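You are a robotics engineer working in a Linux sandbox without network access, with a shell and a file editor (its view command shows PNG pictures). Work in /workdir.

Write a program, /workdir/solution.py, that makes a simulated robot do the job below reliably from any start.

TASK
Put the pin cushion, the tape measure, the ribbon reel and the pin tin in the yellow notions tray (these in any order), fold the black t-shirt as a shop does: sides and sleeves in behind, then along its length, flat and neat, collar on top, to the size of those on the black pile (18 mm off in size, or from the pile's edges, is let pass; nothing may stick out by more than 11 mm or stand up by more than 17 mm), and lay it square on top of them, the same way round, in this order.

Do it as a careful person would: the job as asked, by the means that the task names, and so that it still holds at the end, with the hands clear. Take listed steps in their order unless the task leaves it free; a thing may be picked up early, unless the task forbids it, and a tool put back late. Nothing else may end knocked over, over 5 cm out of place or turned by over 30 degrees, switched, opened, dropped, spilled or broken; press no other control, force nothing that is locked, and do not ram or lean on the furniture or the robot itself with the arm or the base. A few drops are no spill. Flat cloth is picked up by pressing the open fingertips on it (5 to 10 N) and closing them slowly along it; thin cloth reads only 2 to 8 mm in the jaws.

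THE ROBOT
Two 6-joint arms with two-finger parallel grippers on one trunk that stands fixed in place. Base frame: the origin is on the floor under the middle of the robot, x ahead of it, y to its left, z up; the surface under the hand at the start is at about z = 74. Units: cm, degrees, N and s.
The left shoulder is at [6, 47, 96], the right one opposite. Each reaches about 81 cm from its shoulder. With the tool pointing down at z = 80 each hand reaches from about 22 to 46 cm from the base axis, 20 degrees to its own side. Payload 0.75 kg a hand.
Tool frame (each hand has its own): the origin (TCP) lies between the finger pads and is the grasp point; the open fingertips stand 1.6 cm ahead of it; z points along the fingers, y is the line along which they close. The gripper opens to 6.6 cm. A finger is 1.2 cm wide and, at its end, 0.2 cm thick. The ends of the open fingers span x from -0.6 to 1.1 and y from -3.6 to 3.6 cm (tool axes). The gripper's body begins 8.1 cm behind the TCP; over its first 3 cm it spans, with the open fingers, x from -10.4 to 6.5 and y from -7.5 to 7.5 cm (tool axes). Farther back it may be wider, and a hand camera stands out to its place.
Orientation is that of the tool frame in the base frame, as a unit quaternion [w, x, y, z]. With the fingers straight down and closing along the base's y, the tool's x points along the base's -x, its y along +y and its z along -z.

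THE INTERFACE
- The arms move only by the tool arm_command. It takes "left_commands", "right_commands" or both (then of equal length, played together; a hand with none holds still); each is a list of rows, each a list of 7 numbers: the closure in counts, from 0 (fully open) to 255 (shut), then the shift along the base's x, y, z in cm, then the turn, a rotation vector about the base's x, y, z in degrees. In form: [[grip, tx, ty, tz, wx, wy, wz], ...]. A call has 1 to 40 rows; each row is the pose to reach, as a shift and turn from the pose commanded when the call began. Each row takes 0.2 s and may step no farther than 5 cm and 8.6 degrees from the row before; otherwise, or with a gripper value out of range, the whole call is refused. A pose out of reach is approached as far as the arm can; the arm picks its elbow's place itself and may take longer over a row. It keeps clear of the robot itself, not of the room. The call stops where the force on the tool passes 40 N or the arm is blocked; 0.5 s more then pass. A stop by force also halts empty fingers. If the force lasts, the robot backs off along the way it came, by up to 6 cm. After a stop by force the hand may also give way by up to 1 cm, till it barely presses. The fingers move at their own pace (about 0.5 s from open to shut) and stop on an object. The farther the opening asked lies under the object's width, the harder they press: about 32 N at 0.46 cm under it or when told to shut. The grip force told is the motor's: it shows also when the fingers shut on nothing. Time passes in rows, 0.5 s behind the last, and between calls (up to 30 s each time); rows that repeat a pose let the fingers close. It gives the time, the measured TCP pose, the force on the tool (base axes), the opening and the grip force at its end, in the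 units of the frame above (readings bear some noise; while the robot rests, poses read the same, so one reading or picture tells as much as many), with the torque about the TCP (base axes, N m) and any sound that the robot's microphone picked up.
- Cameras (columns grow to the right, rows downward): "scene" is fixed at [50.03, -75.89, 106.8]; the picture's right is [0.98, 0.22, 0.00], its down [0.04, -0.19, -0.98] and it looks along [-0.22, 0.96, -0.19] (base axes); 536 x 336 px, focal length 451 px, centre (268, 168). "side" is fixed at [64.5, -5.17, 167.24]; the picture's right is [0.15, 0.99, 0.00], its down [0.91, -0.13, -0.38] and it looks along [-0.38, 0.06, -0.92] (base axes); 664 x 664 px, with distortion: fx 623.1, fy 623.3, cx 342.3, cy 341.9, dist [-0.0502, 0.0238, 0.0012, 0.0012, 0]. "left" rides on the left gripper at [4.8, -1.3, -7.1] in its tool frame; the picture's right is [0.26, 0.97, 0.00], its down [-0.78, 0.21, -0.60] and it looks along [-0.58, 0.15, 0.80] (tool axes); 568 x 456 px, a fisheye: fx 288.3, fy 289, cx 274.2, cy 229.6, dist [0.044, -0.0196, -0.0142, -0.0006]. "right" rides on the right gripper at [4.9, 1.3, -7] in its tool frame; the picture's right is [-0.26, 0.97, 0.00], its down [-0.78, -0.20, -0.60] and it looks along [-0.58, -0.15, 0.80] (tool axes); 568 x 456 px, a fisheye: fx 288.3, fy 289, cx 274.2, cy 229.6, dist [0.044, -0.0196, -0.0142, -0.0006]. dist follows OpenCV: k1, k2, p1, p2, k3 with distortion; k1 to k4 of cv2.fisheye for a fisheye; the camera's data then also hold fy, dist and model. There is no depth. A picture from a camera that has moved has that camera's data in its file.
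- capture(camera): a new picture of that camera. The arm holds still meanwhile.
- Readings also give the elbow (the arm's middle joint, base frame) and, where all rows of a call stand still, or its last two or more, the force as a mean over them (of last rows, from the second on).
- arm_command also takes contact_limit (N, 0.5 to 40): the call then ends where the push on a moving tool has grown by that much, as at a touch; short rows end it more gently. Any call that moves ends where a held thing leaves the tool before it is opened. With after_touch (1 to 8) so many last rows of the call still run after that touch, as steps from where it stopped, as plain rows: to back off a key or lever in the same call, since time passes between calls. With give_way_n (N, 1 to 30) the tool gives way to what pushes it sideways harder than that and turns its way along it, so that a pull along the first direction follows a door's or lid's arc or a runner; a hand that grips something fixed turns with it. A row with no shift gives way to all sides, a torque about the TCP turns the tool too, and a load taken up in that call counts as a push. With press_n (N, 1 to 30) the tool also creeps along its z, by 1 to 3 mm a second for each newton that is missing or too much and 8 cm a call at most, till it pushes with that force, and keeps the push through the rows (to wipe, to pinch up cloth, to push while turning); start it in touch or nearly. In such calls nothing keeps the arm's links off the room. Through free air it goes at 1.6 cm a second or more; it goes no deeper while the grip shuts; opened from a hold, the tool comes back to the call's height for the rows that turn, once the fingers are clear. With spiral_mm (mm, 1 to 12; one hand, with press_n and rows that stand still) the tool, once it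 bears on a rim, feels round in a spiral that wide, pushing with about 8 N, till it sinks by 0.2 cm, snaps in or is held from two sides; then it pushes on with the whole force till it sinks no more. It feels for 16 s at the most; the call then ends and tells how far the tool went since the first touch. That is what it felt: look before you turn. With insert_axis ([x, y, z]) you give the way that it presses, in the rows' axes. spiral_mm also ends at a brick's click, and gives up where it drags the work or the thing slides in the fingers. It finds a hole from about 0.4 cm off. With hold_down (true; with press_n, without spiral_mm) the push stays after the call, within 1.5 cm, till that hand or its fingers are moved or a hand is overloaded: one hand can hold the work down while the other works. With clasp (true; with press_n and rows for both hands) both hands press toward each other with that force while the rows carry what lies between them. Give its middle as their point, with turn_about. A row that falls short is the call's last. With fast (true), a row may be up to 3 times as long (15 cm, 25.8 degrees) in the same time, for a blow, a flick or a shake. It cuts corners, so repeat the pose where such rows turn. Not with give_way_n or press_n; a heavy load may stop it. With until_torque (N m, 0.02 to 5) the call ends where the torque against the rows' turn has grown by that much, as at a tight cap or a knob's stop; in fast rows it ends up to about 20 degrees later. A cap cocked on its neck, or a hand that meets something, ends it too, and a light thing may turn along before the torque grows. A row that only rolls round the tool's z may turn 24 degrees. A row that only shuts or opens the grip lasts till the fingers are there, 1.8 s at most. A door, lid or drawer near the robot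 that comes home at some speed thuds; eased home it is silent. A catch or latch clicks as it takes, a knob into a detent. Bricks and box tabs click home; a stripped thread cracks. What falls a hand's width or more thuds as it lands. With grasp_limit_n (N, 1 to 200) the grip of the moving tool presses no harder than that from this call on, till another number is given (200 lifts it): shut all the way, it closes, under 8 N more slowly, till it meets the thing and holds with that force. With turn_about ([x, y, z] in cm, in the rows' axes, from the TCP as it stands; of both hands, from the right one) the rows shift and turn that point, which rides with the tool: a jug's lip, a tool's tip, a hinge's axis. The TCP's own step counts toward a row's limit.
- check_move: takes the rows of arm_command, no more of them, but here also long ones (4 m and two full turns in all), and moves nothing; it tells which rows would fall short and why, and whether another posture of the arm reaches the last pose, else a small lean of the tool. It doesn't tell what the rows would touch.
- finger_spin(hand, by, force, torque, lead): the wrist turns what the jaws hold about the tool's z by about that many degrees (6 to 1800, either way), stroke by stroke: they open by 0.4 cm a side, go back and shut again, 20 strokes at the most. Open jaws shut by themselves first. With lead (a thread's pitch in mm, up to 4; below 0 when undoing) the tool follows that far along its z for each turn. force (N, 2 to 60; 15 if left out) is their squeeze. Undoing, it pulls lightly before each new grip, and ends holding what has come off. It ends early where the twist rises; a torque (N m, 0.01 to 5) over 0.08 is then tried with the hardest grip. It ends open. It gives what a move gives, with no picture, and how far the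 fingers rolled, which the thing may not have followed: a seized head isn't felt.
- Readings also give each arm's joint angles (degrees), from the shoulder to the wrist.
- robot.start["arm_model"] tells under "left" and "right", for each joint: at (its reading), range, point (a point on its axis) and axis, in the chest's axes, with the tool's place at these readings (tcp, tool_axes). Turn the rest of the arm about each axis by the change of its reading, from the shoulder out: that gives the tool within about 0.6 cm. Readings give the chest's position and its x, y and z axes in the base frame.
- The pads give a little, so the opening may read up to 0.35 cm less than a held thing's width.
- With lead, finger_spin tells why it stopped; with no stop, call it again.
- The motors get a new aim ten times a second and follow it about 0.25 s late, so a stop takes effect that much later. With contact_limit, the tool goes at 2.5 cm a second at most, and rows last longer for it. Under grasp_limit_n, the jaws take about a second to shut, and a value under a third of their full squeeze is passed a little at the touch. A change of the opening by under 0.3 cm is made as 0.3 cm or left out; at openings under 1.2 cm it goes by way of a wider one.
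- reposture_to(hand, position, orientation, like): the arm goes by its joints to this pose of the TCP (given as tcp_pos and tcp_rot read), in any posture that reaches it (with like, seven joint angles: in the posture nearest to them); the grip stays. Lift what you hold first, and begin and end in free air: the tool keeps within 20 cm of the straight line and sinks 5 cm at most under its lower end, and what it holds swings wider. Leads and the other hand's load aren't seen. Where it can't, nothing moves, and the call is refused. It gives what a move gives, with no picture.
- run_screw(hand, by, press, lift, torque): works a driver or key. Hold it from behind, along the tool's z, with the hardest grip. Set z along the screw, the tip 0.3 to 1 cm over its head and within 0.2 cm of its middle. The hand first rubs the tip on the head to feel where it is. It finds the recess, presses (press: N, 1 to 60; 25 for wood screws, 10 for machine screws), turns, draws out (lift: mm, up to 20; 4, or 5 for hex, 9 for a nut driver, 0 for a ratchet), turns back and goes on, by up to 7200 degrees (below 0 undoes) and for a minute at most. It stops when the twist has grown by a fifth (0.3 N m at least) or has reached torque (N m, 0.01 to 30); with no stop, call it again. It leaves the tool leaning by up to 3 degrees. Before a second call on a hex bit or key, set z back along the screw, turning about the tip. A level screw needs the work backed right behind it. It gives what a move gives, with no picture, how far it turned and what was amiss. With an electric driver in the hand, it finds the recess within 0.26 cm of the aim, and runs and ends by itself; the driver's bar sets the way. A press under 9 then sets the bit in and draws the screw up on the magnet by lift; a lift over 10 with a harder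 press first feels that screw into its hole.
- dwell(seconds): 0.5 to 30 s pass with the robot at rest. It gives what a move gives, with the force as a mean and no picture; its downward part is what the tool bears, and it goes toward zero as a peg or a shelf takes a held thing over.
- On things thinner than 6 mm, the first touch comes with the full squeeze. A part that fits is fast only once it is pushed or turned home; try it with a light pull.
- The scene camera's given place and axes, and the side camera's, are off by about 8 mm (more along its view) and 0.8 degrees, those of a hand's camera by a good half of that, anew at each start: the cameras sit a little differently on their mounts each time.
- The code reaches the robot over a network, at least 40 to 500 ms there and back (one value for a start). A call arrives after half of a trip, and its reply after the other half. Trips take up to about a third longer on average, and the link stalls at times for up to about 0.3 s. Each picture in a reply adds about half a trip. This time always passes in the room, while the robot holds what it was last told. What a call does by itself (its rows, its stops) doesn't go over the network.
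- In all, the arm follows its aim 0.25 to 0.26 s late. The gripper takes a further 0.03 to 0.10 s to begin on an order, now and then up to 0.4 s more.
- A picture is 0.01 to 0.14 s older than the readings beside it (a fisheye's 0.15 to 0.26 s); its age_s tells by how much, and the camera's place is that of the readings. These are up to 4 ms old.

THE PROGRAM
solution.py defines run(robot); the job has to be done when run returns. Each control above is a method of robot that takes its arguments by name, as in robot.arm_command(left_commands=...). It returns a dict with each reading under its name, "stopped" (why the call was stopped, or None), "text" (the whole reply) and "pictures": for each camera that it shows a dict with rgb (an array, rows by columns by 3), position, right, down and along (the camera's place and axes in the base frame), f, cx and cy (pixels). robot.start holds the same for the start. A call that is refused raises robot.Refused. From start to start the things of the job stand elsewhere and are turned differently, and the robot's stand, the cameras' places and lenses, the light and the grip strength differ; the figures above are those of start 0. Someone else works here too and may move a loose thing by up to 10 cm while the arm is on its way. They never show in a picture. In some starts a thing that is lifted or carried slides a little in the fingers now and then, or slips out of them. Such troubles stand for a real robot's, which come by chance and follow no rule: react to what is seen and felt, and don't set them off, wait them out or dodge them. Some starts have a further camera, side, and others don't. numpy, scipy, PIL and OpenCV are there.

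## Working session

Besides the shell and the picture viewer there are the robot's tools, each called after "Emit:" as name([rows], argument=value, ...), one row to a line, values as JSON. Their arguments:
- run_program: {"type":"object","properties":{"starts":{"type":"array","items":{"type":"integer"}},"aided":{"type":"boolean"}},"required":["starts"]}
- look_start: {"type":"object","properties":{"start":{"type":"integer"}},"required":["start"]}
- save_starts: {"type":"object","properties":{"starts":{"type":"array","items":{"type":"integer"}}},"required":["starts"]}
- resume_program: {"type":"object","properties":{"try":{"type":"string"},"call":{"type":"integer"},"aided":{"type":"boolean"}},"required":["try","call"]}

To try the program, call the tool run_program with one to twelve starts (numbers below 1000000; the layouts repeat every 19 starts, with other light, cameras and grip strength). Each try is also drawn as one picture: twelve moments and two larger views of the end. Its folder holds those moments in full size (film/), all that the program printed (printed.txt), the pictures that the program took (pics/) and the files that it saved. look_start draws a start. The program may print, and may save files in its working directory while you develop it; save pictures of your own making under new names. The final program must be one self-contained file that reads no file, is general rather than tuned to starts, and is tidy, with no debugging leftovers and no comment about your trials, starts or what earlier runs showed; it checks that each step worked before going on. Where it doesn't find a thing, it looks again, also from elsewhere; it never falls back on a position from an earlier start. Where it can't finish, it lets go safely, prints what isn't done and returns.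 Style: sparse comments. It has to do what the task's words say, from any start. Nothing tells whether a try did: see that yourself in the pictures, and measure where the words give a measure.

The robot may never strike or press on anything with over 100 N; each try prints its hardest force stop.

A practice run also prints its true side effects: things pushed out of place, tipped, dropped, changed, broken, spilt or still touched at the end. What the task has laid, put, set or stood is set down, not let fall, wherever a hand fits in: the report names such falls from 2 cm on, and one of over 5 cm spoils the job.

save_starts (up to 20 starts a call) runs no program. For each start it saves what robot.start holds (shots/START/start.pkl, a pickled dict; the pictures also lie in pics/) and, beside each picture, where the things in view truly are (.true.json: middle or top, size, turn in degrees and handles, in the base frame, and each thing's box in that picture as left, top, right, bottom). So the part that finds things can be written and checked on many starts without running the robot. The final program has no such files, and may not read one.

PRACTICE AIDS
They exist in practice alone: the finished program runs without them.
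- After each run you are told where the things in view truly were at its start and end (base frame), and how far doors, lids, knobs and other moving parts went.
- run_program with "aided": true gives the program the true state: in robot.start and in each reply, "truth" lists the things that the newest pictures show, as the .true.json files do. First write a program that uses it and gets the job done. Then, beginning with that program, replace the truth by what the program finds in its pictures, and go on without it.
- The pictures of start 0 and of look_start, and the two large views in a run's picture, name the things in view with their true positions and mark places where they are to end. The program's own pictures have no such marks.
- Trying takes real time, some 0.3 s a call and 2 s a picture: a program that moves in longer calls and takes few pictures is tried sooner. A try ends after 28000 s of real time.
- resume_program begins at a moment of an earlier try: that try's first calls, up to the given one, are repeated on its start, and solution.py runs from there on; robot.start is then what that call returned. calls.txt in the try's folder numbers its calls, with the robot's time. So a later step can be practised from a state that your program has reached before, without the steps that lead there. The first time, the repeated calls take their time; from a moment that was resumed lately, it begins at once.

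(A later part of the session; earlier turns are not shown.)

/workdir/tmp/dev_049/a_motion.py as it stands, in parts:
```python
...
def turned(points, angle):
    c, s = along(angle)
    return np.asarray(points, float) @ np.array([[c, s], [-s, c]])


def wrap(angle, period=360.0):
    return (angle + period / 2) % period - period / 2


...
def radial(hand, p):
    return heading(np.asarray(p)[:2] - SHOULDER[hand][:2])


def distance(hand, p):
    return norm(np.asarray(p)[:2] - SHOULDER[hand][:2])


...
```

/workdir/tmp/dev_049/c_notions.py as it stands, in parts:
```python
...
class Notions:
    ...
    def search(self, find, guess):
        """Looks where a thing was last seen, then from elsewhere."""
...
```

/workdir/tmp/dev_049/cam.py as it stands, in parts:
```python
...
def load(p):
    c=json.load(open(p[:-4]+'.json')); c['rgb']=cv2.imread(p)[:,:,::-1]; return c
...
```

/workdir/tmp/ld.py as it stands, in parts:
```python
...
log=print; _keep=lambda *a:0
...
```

```bash
cd /workdir; cat > tmp/pv.py <<'EOF'
exec(open('tmp/ld.py').read())
import re
A=[]
for d in sorted(glob.glob('runs/049*')):
    L=open(d+'/log.txt').read().split('\n'); pose=None; cur=None
    for l in L:
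        if '] PILE ' in l:
            m=re.search(r'PILE (\[.*?\]) (\[.*?\]) (\[.*?\]) (\[.*\])',l); new=np.array(eval(m[1])); size=np.array(eval(m[2]))
            if cur: 
                cur['after']=new; cur['last']=eval(m[3]); A.append(cur); cur=None
            pose=new
        elif '] PUSH ' in l:
            m=re.search(r'PUSH (\[.*?\]) expect (\[.*?\])',l); cur=dict(run=d[14:],push=eval(m[1]),expect=np.array(eval(m[2])),before=pose,size=size,moves=[])
        elif cur:
            m=re.search(r'#(\d+) t=(\S+) ([lr]) (\d+) to (\[.*?\]) tilt (\d+) err (\[.*?\]) F (\[.*?\]) w (\S+) (.*)',l)
            if m: cur['moves'].append((m[3],eval(m[5]),int(m[6]),eval(m[7]),eval(m[8]),float(m[9]),m[10]))
pickle.dump(A,open('tmp/pv.pkl','wb'))
for a in A:
    if len(sys.argv)>1 and a['run'] not in sys.argv[1:]: continue
    f,lv,sl,tr=a['push']; way=a['before'][2]+90*f
    e=turned(a['expect'][:2]-a['before'][:2],-way); g=turned(a['after'][:2]-a['before'][:2],-way); m=a['moves'][1]
    h='left' if m[0]=='l' else 'right'
    print(a['run'],m[0],'at',a['before'].round(0),'f%d lev %4.1f sl %3d tr %4.1f'%(f,lv,sl,tr),'exp %5.1f %4.1f %4.0f'%(*e,a['expect'][2]-a['before'][2]),' got %5.1f %4.1f %4.0f'%(*g,a['after'][2]-a['before'][2]),'r %2.0f>%2.0f rel %4.0f tilt %d w %.1f z %.1f'%(distance(h,a['moves'][0][1]),distance(h,m[1]),wrap(way-radial(h,m[1])),m[2],m[5],m[1][2]+m[3][2]-74),'STOP'*('limit' in m[6]))
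EOF
python tmp/pv.py 2028 2030 2029 2018 2031 2024
```

```text
2018 r at [ 55. -58. -13.] f1 lev  6.9 sl  14 tr 14.0 exp  12.0  6.8   31  got  12.1  5.6   27 r 57>53 rel   84 tilt 16 w 6.6 z 0.6 
2018 r at [ 52. -45.  14.] f1 lev  4.6 sl   0 tr 14.0 exp  13.1  4.2   35  got  12.1  3.9   36 r 55>52 rel   93 tilt 16 w 6.6 z 1.3 
2018 r at [ 46. -34.  50.] f1 lev -4.6 sl   0 tr 14.0 exp  13.1 -4.2  -35  got  10.8 -5.1  -38 r 47>33 rel  117 tilt 16 w 6.6 z 1.6 
2018 r at [ 41. -23.  12.] f1 lev -2.3 sl   0 tr 14.0 exp  13.8 -2.1  -18  got   8.6 -2.2  -14 r 36>41 rel   60 tilt 16 w 6.6 z 1.4 STOP
2018 r at [ 41. -14.  -2.] f1 lev  2.3 sl  14 tr  8.0 exp   7.8  1.8   -2  got   6.6  0.1   -3 r 41>46 rel   48 tilt 16 w 6.6 z 1.3 
2018 r at [41. -8. -5.] f2 lev -2.3 sl -14 tr  2.0 exp   1.9 -0.5    1  got   3.2 -0.3   -2 r 62>58 rel  136 tilt 11 w 1.8 z 0.5 
2018 r at [38. -7. -7.] f1 lev  4.6 sl -14 tr  2.0 exp   2.0 -0.4    8  got   1.7  0.1    7 r 43>48 rel   43 tilt 16 w 6.6 z 0.8 
2018 r at [38. -5. -5.] f3 lev  4.6 sl  14 tr 28.0 exp  24.6 12.8   27  got  21.1 14.8   55 r 63>43 rel -130 tilt 16 w 2.3 z 0.7 
2018 r at [ 51. -27.  51.] f3 lev -6.9 sl -14 tr 21.0 exp  16.3 -12.3  -46  got  17.1 -10.2  -46 r 49>55 rel  -51 tilt 16 w 6.6 z 0.5 
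2018 r at [ 58. -46.   4.] f3 lev -4.6 sl -14 tr 12.0 exp  11.3 -4.1  -12  got  10.8 -2.0  -12 r 58>55 rel  -85 tilt 16 w 6.6 z 0.4 
2018 r at [ 57. -57.  -7.] f1 lev  4.6 sl  14 tr  2.7 exp   2.6  0.7    3  got   2.6  0.6    4 r 59>57 rel  102 tilt 16 w 3.0 z 1.0 
2018 r at [ 57. -54.  -4.] f3 lev -6.9 sl -14 tr  3.6 exp   3.4 -1.1   -8  got   1.9 -0.7   -8 r 57>56 rel  -93 tilt 16 w 6.4 z 0.6 
2018 r at [ 56. -56. -11.] f3 lev -4.6 sl -14 tr  2.0 exp   2.0 -0.5   -2  got   0.6 -0.2   -2 r 57>56 rel -100 tilt 16 w 6.4 z 0.4 
2018 r at [ 56. -57. -13.] f3 lev  0.0 sl   0 tr  1.4 exp   1.3 -0.0    0  got   0.1  0.0    0 r 53>52 rel -103 tilt 16 w 6.4 z 0.3 
2018 r at [ 56. -57. -13.] f3 lev  0.0 sl   0 tr  0.9 exp   0.9  0.0    0  got  -0.0 -0.0    0 r 53>52 rel -103 tilt 16 w 6.4 z 0.4 
2018 r at [ 56. -57. -13.] f3 lev  0.0 sl   0 tr  1.4 exp   1.4 -0.0    0  got   0.0 -0.0   -0 r 53>52 rel -103 tilt 16 w 6.4 z 0.4 
2018 r at [ 55. -57. -13.] f3 lev  0.0 sl   0 tr  1.4 exp   1.3  0.0    0  got   0.0  0.0    0 r 53>52 rel -103 tilt 17 w 6.4 z 0.3 
2018 r at [ 56. -57. -13.] f3 lev  0.0 sl   0 tr  0.9 exp   0.9  0.0    0  got   0.0 -0.0   -0 r 53>52 rel -103 tilt 16 w 6.4 z 0.3 
2018 r at [ 55. -57. -13.] f3 lev  0.0 sl   0 tr  0.9 exp   0.9 -0.0    0  got  -0.0  0.0   -0 r 53>52 rel -103 tilt 16 w 6.4 z 0.4 
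2018 r at [ 56. -57. -13.] f3 lev  0.0 sl   0 tr  0.9 exp   0.9 -0.0    0  got  -0.0  0.0   -0 r 53>52 rel -103 tilt 16 w 6.4 z 0.3 
2018 r at [ 56. -57. -13.] f3 lev  0.0 sl   0 tr  1.4 exp   1.3 -0.0    0  got   0.1 -0.0    0 r 53>52 rel -103 tilt 17 w 6.4 z 0.4 
2018 r at [ 55. -57. -13.] f3 lev  0.0 sl   0 tr  0.9 exp   0.9 -0.0    0  got  -0.0  0.0   -0 r 53>52 rel -103 tilt 17 w 6.4 z 0.4 
2018 r at [ 56. -57. -13.] f3 lev  0.0 sl   0 tr  0.9 exp   0.9 -0.0    0  got   0.0 -0.0    0 r 53>52 rel -103 tilt 16 w 6.4 z 0.3 
2018 r at [ 55. -57. -13.] f3 lev  0.0 sl   0 tr  0.9 exp   0.9 -0.0    0  got   0.0 -0.0   -0 r 53>52 rel -103 tilt 16 w 6.4 z 0.4 
2024 r at [ 56. -61.  16.] f1 lev  0.0 sl   0 tr 14.0 exp  14.0  0.0    0  got  13.6 -0.5   -0 r 61>51 rel  118 tilt 17 w 1.8 z 1.8 
2024 r at [ 53. -48.  16.] f1 lev  4.6 sl  14 tr 14.0 exp  13.1  5.0   14  got  12.6  3.9   12 r 57>48 rel  102 tilt 16 w 4.8 z 2.1 
2024 r at [ 46. -37.  28.] f1 lev  0.0 sl   0 tr  8.0 exp   8.0 -0.0    0  got   7.4 -0.2   -0 r 47>42 rel  107 tilt 16 w 6.6 z 1.9 
2024 r at [ 43. -30.  28.] f1 lev -4.6 sl   0 tr 10.5 exp  10.1 -2.4  -27  got   8.8 -3.2  -26 r 39>34 rel   90 tilt 16 w 6.6 z 1.9 
2024 r at [ 41. -21.   2.] f1 lev  2.3 sl  14 tr 14.0 exp  13.7  3.0   -4  got  12.9  1.4   -3 r 40>44 rel   52 tilt 16 w 6.6 z 1.5 
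2024 r at [40. -8. -2.] f3 lev  4.6 sl  14 tr 21.0 exp  19.1  8.6   20  got  18.4  9.4   32 r 60>44 rel -132 tilt 16 w 2.8 z 1.3 
2024 r at [ 48. -27.  31.] f3 lev -2.3 sl   0 tr 28.0 exp  26.2 -8.4  -35  got  25.5 -8.6  -38 r 50>52 rel  -64 tilt 16 w 6.6 z 1.1 
2024 r at [ 54. -53.  -8.] f3 lev  6.9 sl  14 tr  9.0 exp   8.2  3.6   20  got   8.1  2.3   19 r 46>44 rel  -91 tilt 17 w 6.6 z 1.3 
2024 r at [ 55. -62.  11.] f0 lev  6.9 sl  14 tr  1.4 exp   1.3  0.4    3  got   0.2 -0.0    1 r 41>45 rel   40 tilt 16 w 6.5 z 1.1 
2024 r at [ 55. -62.  12.] f0 lev  6.9 sl  14 tr  1.4 exp   1.3  0.4    3  got   0.2 -0.0    1 r 42>45 rel   41 tilt 16 w 6.5 z 1.1 
2024 r at [ 55. -62.  13.] f0 lev  6.9 sl  14 tr  1.4 exp   1.3  0.4    3  got   0.3 -0.0    0 r 42>46 rel   42 tilt 16 w 6.6 z 1.0 
2024 r at [ 56. -62.  13.] f0 lev  6.9 sl  14 tr  0.9 exp   0.9  0.2    2  got  -0.0 -0.0   -0 r 42>45 rel   42 tilt 16 w 6.6 z 1.1 
2024 r at [ 56. -62.  13.] f0 lev  6.9 sl  14 tr  0.9 exp   0.9  0.2    2  got   0.0  0.0   -0 r 42>45 rel   42 tilt 16 w 6.6 z 1.1 
2024 r at [ 56. -62.  13.] f0 lev  6.9 sl  14 tr  0.9 exp   0.9  0.2    2  got  -0.0 -0.0    0 r 42>45 rel   42 tilt 16 w 6.5 z 1.0 
2024 r at [ 56. -62.  13.] f0 lev  6.9 sl  14 tr  0.9 exp   0.9  0.2    2  got   0.0  0.0   -0 r 42>45 rel   42 tilt 17 w 6.5 z 1.0 
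2024 r at [ 56. -62.  13.] f0 lev  6.9 sl  14 tr  0.9 exp   0.9  0.2    2  got  -0.0  0.0   -0 r 42>45 rel   42 tilt 16 w 6.6 z 1.0 
2024 r at [ 56. -62.  13.] f0 lev  6.9 sl  14 tr  0.9 exp   0.9  0.2    2  got   0.0 -0.0    0 r 42>45 rel   42 tilt 16 w 6.6 z 1.0 
2024 r at [ 56. -62.  13.] f0 lev  6.9 sl  14 tr  0.9 exp   0.9  0.2    2  got   0.0 -0.0   -0 r 42>45 rel   42 tilt 17 w 6.5 z 1.0 
2024 r at [ 56. -62.  13.] f0 lev  6.9 sl  14 tr  0.9 exp   0.9  0.2    2  got  -0.0  0.0   -0 r 42>45 rel   42 tilt 16 w 6.6 z 1.0 
2024 r at [ 56. -62.  13.] f0 lev  6.9 sl  14 tr  0.9 exp   0.9  0.2    2  got   0.0  0.0    0 r 42>45 rel   42 tilt 16 w 6.6 z 0.9 
2024 r at [ 56. -62.  13.] f0 lev  6.9 sl  14 tr  0.9 exp   0.9  0.2    2  got   0.0 -0.0   -0 r 42>45 rel   42 tilt 17 w 6.6 z 1.0 
2024 r at [ 56. -62.  13.] f0 lev  6.9 sl  14 tr  0.9 exp   0.9  0.2    2  got  -0.0  0.0   -0 r 42>45 rel   42 tilt 17 w 6.5 z 0.9 
2028 r at [ 60. -71.  22.] f0 lev -6.9 sl  14 tr  4.5 exp   4.5  0.2  -24  got   4.0 -0.0  -16 r 46>49 rel   43 tilt 16 w 6.6 z 0.8 
2028 r at [ 63. -70.   5.] f3 lev -6.9 sl   0 tr  4.5 exp   4.4 -0.7  -17  got   3.6 -0.2  -22 r 64>69 rel  -70 tilt 38 w 0.9 z 1.2 
2028 r at [ 64. -74. -17.] f1 lev -4.6 sl  14 tr  4.5 exp   4.5  0.4  -18  got   3.8 -0.5  -17 r 62>56 rel  104 tilt 16 w 1.4 z 0.7 
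2028 r at [ 65. -70. -34.] f3 lev  4.6 sl -14 tr  6.0 exp   6.0 -0.2   24  got   4.4  1.2   21 r 64>55 rel -107 tilt 16 w 1.2 z 0.7 
2028 r at [ 64. -74. -13.] f1 lev -4.6 sl  14 tr  4.5 exp   4.5  0.4  -18  got   3.3 -0.7  -16 r 64>57 rel  109 tilt 16 w 1.2 z 0.6 
2028 r at [ 65. -71. -30.] f3 lev  4.6 sl -14 tr  3.0 exp   3.0 -0.4   12  got   2.0  0.3    8 r 63>58 rel -105 tilt 16 w 1.3 z 1.0 
2028 r at [ 64. -73. -22.] f1 lev -2.3 sl  14 tr  3.0 exp   3.0  0.5   -8  got   2.0 -0.0   -6 r 64>60 rel  100 tilt 18 w 1.2 z 0.8 
2028 r at [ 65. -71. -28.] f3 lev  4.6 sl -14 tr  3.0 exp   3.0 -0.4   12  got   1.9  0.4    8 r 63>58 rel -104 tilt 17 w 1.4 z 0.7 
2028 r at [ 65. -73. -21.] f3 lev  0.0 sl -14 tr  3.0 exp   2.9 -0.6    4  got   1.8  0.2   -1 r 65>63 rel  -94 tilt 22 w 1.1 z 0.9 
2028 r at [ 64. -75. -21.] f1 lev -4.6 sl  14 tr  2.0 exp   2.0  0.3   -8  got   1.0 -0.1   -5 r 63>59 rel  103 tilt 17 w 1.4 z 0.9 
2028 r at [ 65. -74. -26.] f1 lev -4.6 sl  14 tr  2.0 exp   2.0  0.3   -8  got   1.1 -0.0   -5 r 61>58 rel   96 tilt 17 w 2.0 z 0.7 
2028 r at [ 65. -73. -31.] f3 lev  4.6 sl -14 tr  3.0 exp   3.0 -0.4   12  got   1.7  0.4    7 r 64>59 rel -105 tilt 17 w 1.2 z 0.7 
2028 r at [ 65. -75. -25.] f3 lev  2.3 sl -14 tr  2.0 exp   2.0 -0.4    5  got   0.8  0.1    1 r 64>62 rel  -98 tilt 20 w 1.3 z 0.8 
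2028 r at [ 64. -75. -23.] f1 lev -4.6 sl  14 tr  1.0 exp   1.0  0.2   -4  got   0.1 -0.1   -0 r 63>61 rel  102 tilt 18 w 1.6 z 1.3 
2028 r at [ 64. -75. -24.] f3 lev  6.9 sl -14 tr  4.0 exp   4.0 -0.3   21  got   2.8  0.5   16 r 59>54 rel  -92 tilt 16 w 1.9 z 0.7 
2029 r at [ 58. -55.  -9.] f1 lev  6.9 sl  14 tr 14.0 exp  12.1  6.8   31  got  12.5  4.7   30 r 61>57 rel   85 tilt 15 w 1.9 z 1.0 
2029 r at [ 55. -42.  21.] f1 lev  4.6 sl  14 tr 14.0 exp  13.1  5.0   14  got  12.7  4.0   13 r 59>51 rel  101 tilt 17 w 2.5 z 1.3 
2029 r at [ 47. -32.  34.] f1 lev  0.0 sl  14 tr 14.0 exp  13.9  0.9  -21  got  12.1 -0.9  -21 r 49>38 rel  101 tilt 17 w 6.6 z 1.5 
2029 r at [ 41. -21.  13.] f1 lev -2.3 sl   0 tr 14.0 exp  13.8 -2.2  -18  got  12.1 -3.3  -18 r 38>42 rel   60 tilt 16 w 6.5 z 1.5 
2029 r at [41. -9. -5.] f2 lev  0.0 sl -14 tr  3.0 exp   2.9 -0.6    5  got   4.6 -0.5    1 r 63>59 rel  134 tilt 11 w 1.6 z 1.1 
2029 r at [37. -8. -4.] f1 lev  0.0 sl -14 tr  3.0 exp   2.9 -0.6    4  got   2.6  0.1    4 r 39>44 rel   42 tilt 16 w 6.6 z 0.7 
2029 r at [37. -5.  0.] f3 lev  2.3 sl   0 tr 28.0 exp  26.2  8.4   35  got  20.8 12.0   59 r 63>39 rel -127 tilt 16 w 2.0 z 0.9 
2029 r at [ 49. -26.  59.] f3 lev -4.6 sl   0 tr 21.0 exp  18.1 -9.1  -53  got  17.4 -8.7  -61 r 46>59 rel  -46 tilt 17 w 3.5 z 1.4 
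2029 r at [ 59. -43.  -2.] f3 lev  0.0 sl   0 tr 12.0 exp  12.0 -0.0    0  got  11.3  0.3   -6 r 57>54 rel  -96 tilt 16 w 6.3 z 0.7 
2029 r at [ 59. -54.  -8.] f3 lev -2.3 sl -14 tr  2.0 exp   2.0 -0.5    1  got   1.1 -0.3   -0 r 58>56 rel -100 tilt 16 w 4.6 z 1.6 
2029 r at [ 59. -55.  -8.] f3 lev -2.3 sl -14 tr  0.9 exp   0.9 -0.2    0  got   0.3 -0.1   -0 r 58>57 rel -100 tilt 16 w 5.8 z 1.5 
2030 r at [ 61. -54. -29.] f3 lev  2.3 sl -14 tr  6.0 exp   5.9 -0.6   16  got   5.0  1.0   16 r 60>52 rel -118 tilt 16 w 2.0 z 1.6 
2030 r at [ 59. -59. -14.] f1 lev  6.9 sl  14 tr 14.0 exp  12.1  6.8   31  got  12.3  5.4   30 r 63>60 rel   84 tilt 16 w 1.5 z 1.4 
2030 r at [ 57. -46.  16.] f1 lev  4.6 sl  14 tr 14.0 exp  13.1  4.9   13  got  12.7  3.4   12 r 60>52 rel  101 tilt 17 w 2.0 z 1.9 
2030 r at [ 50. -35.  28.] f1 lev -2.3 sl  14 tr  6.0 exp   6.0  0.6  -16  got   5.8  0.8  -14 r 49>41 rel  110 tilt 16 w 6.6 z 1.2 
2030 r at [ 47. -30.  14.] f1 lev  0.0 sl  14 tr 10.5 exp  10.4  1.1  -16  got   9.9  0.4  -13 r 44>40 rel   81 tilt 16 w 6.6 z 1.2 
2030 r at [ 44. -21.   1.] f1 lev  0.0 sl   0 tr 14.0 exp  14.0  0.0    0  got  12.6 -0.8    1 r 40>48 rel   54 tilt 16 w 6.6 z 2.4 
2030 r at [45. -7.  5.] f3 lev  4.6 sl  14 tr 21.0 exp  19.1  8.5   20  got  17.0 11.5   43 r 63>50 rel -122 tilt 16 w 1.7 z 1.3 
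2030 r at [ 57. -23.  48.] f3 lev -6.9 sl -14 tr 28.0 exp  19.0 -18.8  -61  got  22.3 -16.9  -61 r 60>63 rel  -48 tilt 20 w 1.3 z 3.0 
2030 r at [ 63. -51. -13.] f3 lev  0.0 sl  14 tr  4.0 exp   3.9  0.8   -6  got   5.3  0.1   -3 r 61>60 rel -106 tilt 17 w 1.8 z 1.8 
2030 r at [ 62. -56. -17.] f3 lev  4.6 sl   0 tr  4.7 exp   4.7  0.5   12  got   5.1  1.1   13 r 56>51 rel -105 tilt 16 w 6.6 z 1.2 
2030 r at [ 61. -61.  -4.] f1 lev -4.6 sl  14 tr  6.3 exp   6.3  0.2  -25  got   4.4 -0.1  -23 r 57>49 rel  105 tilt 16 w 4.7 z 1.2 
2030 r at [ 62. -57. -27.] f3 lev  4.6 sl -14 tr  2.7 exp   2.7 -0.4   11  got   2.5  0.3    8 r 58>53 rel -117 tilt 17 w 2.9 z 0.9 
2030 r at [ 61. -59. -19.] f3 lev  6.9 sl -14 tr  1.4 exp   1.3 -0.2    7  got   1.2 -0.2    4 r 55>52 rel -108 tilt 16 w 6.6 z 1.2 
2030 r at [ 60. -60. -15.] f1 lev  0.0 sl  14 tr  0.9 exp   0.9  0.2   -1  got  -0.0 -0.0   -0 r 57>56 rel   99 tilt 16 w 6.6 z 1.0 
2030 r at [ 60. -60. -15.] f1 lev  0.0 sl  14 tr  0.9 exp   0.9  0.2   -1  got  -0.0 -0.0    0 r 57>56 rel   99 tilt 16 w 6.6 z 1.1 
2030 r at [ 60. -60. -15.] f1 lev  0.0 sl  14 tr  4.7 exp   4.6  0.9   -7  got   2.5 -0.2   -8 r 57>54 rel   95 tilt 17 w 6.6 z 1.1 
2030 r at [ 61. -58. -24.] f3 lev  6.9 sl -14 tr  1.4 exp   1.3 -0.2    7  got   1.4 -0.2    4 r 57>53 rel -114 tilt 16 w 6.6 z 0.9 
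2030 r at [ 60. -59. -20.] f1 lev  0.0 sl  14 tr  4.7 exp   4.6  0.9   -7  got   2.8  0.1  -10 r 56>53 rel   89 tilt 17 w 6.6 z 1.8 
2030 r at [ 61. -56. -29.] f1 lev  2.3 sl  14 tr  2.0 exp   2.0  0.5   -1  got   0.2  0.1   -0 r 55>55 rel   80 tilt 16 w 6.6 z 1.1 
2030 r at [ 61. -56. -30.] f1 lev  2.3 sl  14 tr  1.4 exp   1.3  0.3   -0  got  -0.0 -0.0   -0 r 55>55 rel   80 tilt 16 w 6.6 z 1.1 
2030 r at [ 61. -56. -30.] f1 lev  4.6 sl  14 tr  1.4 exp   1.3  0.3    1  got   0.1  0.0    0 r 57>58 rel   81 tilt 17 w 6.6 z 1.2 
2030 r at [ 61. -56. -29.] f1 lev  2.3 sl  14 tr  1.4 exp   1.3  0.3   -0  got   0.0 -0.0   -0 r 55>55 rel   81 tilt 16 w 6.6 z 1.1 
2030 r at [ 61. -56. -30.] f1 lev  2.3 sl  14 tr  1.4 exp   1.3  0.3   -0  got   0.0  0.0    0 r 55>55 rel   80 tilt 16 w 6.6 z 1.1 
2031 r at [ 60. -60.   2.] f1 lev  0.0 sl   0 tr 10.5 exp  10.5 -0.0    0  got   9.1 -0.3    0 r 61>56 rel  106 tilt 16 w 1.7 z 1.3 
2031 r at [ 60. -51.   2.] f1 lev  6.9 sl  14 tr 14.0 exp  12.1  6.7   30  got  11.6  6.5   33 r 64>59 rel   90 tilt 15 w 1.1 z 0.7 
2031 r at [ 54. -39.  35.] f1 lev  0.0 sl  14 tr 14.0 exp  13.9  0.8  -21  got  12.5 -0.2  -23 r 56>42 rel  115 tilt 17 w 5.6 z 1.5 
2031 r at [ 47. -29.  12.] f1 lev  2.3 sl  14 tr 14.0 exp  13.7  2.9   -4  got  12.3  1.1   -5 r 46>43 rel   75 tilt 17 w 6.6 z 1.6 
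2031 r at [ 43. -17.   8.] f1 lev  2.3 sl  14 tr 10.5 exp  10.3  2.3   -3  got   9.0  1.3   -3 r 44>46 rel   60 tilt 16 w 6.6 z 1.4 
2031 r at [40. -8.  4.] f1 lev  0.0 sl  14 tr  3.0 exp   2.9  0.6   -5  got   2.0  0.2   -2 r 43>45 rel   53 tilt 16 w 6.6 z 0.5 
2031 r at [41. -7.  5.] f3 lev  4.6 sl  14 tr 16.0 exp  14.8  5.8   15  got  14.0  8.3   26 r 62>49 rel -131 tilt 16 w 2.0 z 0.6 
2031 r at [ 50. -20.  31.] f3 lev -4.6 sl -14 tr 21.0 exp  19.1 -8.4  -20  got  20.2 -6.0  -22 r 58>52 rel  -80 tilt 17 w 4.5 z 0.6 
2031 r at [ 55. -40.   8.] f3 lev  2.3 sl  14 tr 21.0 exp  20.6  4.0   -6  got  20.1  0.2  -10 r 49>54 rel  -80 tilt 16 w 6.4 z 0.7 
2031 r at [ 58. -60.  -1.] f0 lev  6.9 sl  14 tr  2.0 exp   1.9  0.6    4  got   1.8  0.2    2 r 41>46 rel   22 tilt 16 w 6.4 z 0.6 
```

```bash
cd /workdir; cat > tmp/pw.py <<'EOF'
exec(open('tmp/ld.py').read())
A=pickle.load(open('tmp/pv.pkl','rb'))
for a in A:
    m0,m=a['moves'][:2]
    if m[4][2]>=8 or 'limit' in m[6]:
        print(a['run'],a['push'],'start',m0[1],m0[3],m0[4],'| end',m[1],m[3],m[4],m[5],m[6][:110], a['last'])
EOF
python tmp/pw.py 2>&1 | cut -c1-330; grep -h "PILE" runs/049_start2018/log.txt | head -8 | cut -c1-250
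```

```text
2016 [1.0, 2.3, 0.0, 14.0] start [42.2, -59.3, 74.8] [-0.1, 0.1, -0.1] [0, 0, 0] | end [44.6, -41.4, 74.8] [1.0, -2.1, 0.8] [-6, -8, 19] 6.57    [45.59, -43.46, 75.58, 101.59, 6.6]
2016 [1.0, 0.0, 0.0, 14.0] start [43.6, -46.7, 74.8] [-0.1, 0.2, -0.0] [1, 0, 1] | end [40.4, -30.0, 74.8] [1.2, -1.2, 1.0] [-1, -8, 15] 6.55    [41.61, -31.18, 75.86, 101.08, 6.6]
2016 [1.0, -2.3, 0.0, 8.0] start [40.1, -34.7, 74.9] [-0.0, 0.1, 0.0] [-1, 0, 0] | end [36.8, -23.6, 74.8] [0.7, -0.4, 0.6] [-2, -4, 8] 6.55    [37.49, -23.95, 75.47, 91.7, 6.6]
2018 [1.0, -4.6, 0.0, 14.0] start [53.4, -46.7, 74.7] [0.3, 0.1, 0.1] [0, -1, 1] | end [36.6, -34.4, 74.9] [1.4, -0.7, 0.7] [4, -4, 9] 6.57    [38.02, -35.1, 75.64, 108.85, 6.6]
2018 [1.0, -2.3, 0.0, 14.0] start [41.2, -37.5, 74.9] [0.3, 0.1, -0.2] [1, 0, 0] | end [36.5, -20.1, 74.8] [1.9, -4.8, 0.6] [0, 0, -1] 6.57  stopped in row 17 (right hand): the force on the tool passed its limit at 40 N (the readings are from after t [38.38, -24.92, 75.42, 90.69, 6.6]
2018 [1.0, 2.3, 14.0, 8.0] start [42.8, -28.5, 75.1] [0.1, -0.0, -0.2] [2, -1, 1] | end [41.0, -17.8, 75.0] [1.2, -0.8, 0.3] [-2, -8, 12] 6.57    [42.15, -18.59, 75.34, 86.2, 6.6]
2020 [1.0, 4.6, 14.0, 14.0] start [39.0, -35.6, 74.9] [-0.3, -0.1, 0.2] [1, 0, 1] | end [42.5, -18.4, 74.7] [0.9, -0.9, 0.7] [-2, -5, 10] 6.6    [43.4, -19.24, 75.44, 83.75, 6.6]
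2025 [1.0, -2.3, 0.0, 14.0] start [40.5, -34.7, 74.9] [-0.1, 0.0, -0.0] [2, 0, 1] | end [35.1, -17.5, 74.8] [1.4, -0.6, 0.7] [-2, -9, 15] 6.58    [36.5, -18.03, 75.46, 86.05, 6.6]
2026 [1.0, 0.0, 0.0, 14.0] start [39.9, -49.5, 74.9] [-0.2, 0.0, 0.2] [1, 0, 1] | end [39.9, -32.5, 74.9] [1.5, -2.6, 1.0] [0, 0, -1] 6.59  stopped in row 20 (right hand): the force on the tool passed its limit at 40 N (the readings are from after t [41.33, -35.06, 75.83, 89.99, 6.6]
2026 [1.0, 4.6, 14.0, 10.5] start [45.9, -38.6, 75.1] [-0.2, -0.0, 0.0] [1, 0, 1] | end [44.6, -24.7, 75.0] [1.0, -1.1, 0.4] [-1, -5, 9] 6.58    [45.61, -25.82, 75.49, 97.66, 6.6]
2026 [1.0, -2.3, 0.0, 8.0] start [39.7, -30.2, 75.1] [-0.0, -0.1, 0.1] [1, 1, 1] | end [36.6, -19.0, 75.0] [0.7, -0.5, 0.2] [-2, -5, 10] 6.58    [37.26, -19.48, 75.19, 90.47, 6.6]
2029 [1.0, -2.3, 0.0, 14.0] start [41.9, -35.8, 74.8] [-0.2, 0.0, -0.0] [0, 0, 0] | end [36.8, -18.5, 74.8] [1.3, -0.8, 0.7] [-1, -8, 16] 6.54    [38.07, -19.36, 75.44, 87.49, 6.6]
[4936] PILE [55.16, -57.92, -12.93] [22.21, 19.87] [0, 0] [[55.0, -59.5, -14.0], [54.3, -60.1, -11.0], [54.2, -58.6, -12.0]]
[4982] PILE [52.39, -44.89, 14.26] [22.21, 19.86] [59.27, -54.44, 74.6, 107.92, 6.6] [[52.9, -45.3, 15.0], [52.3, -45.3, 17.0], [51.7, -45.3, 15.0]]
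[5020] PILE [45.6, -34.12, 49.88] [22.21, 19.86] [57.52, -38.15, 75.31, 135.29, 6.6] [[45.8, -34.6, 49.0], [45.0, -34.5, 50.0], [44.8, -34.4, 49.0]]
[5059] PILE [40.61, -23.24, 11.77] [22.2, 19.86] [38.02, -35.1, 75.64, 108.85, 6.6] [[41.2, -23.8, 13.0], [40.6, -23.0, 13.0], [40.1, -23.3, 12.0]]
[5090] PILE [40.99, -14.34, -2.02] [22.2, 19.87] [38.38, -24.92, 75.42, 90.69, 6.6] [[41.3, -15.6, -1.0], [40.9, -14.9, -1.0], [40.8, -14.5, -3.0]]
[5139] PILE [41.16, -7.76, -5.11] [22.19, 19.89] [42.15, -18.59, 75.34, 86.2, 6.6] [[41.4, -9.3, -4.0], [41.1, -8.7, -4.0], [40.9, -8.1, -6.0]]
[5171] PILE [37.99, -7.17, -7.3] [22.19, 19.91] [51.7, -10.64, 74.51, 175.5, 1.81] [[38.7, -9.0, -8.0], [38.4, -8.4, -8.0], [38.1, -7.4, -10.0]]
[5193] PILE [38.09, -5.43, -0.36] [22.19, 19.93] [43.41, -16.49, 74.83, 90.59, 6.6] [[39.3, -6.6, -1.0], [39.0, -6.1, -1.0], [38.6, -5.7, -3.0]]
```

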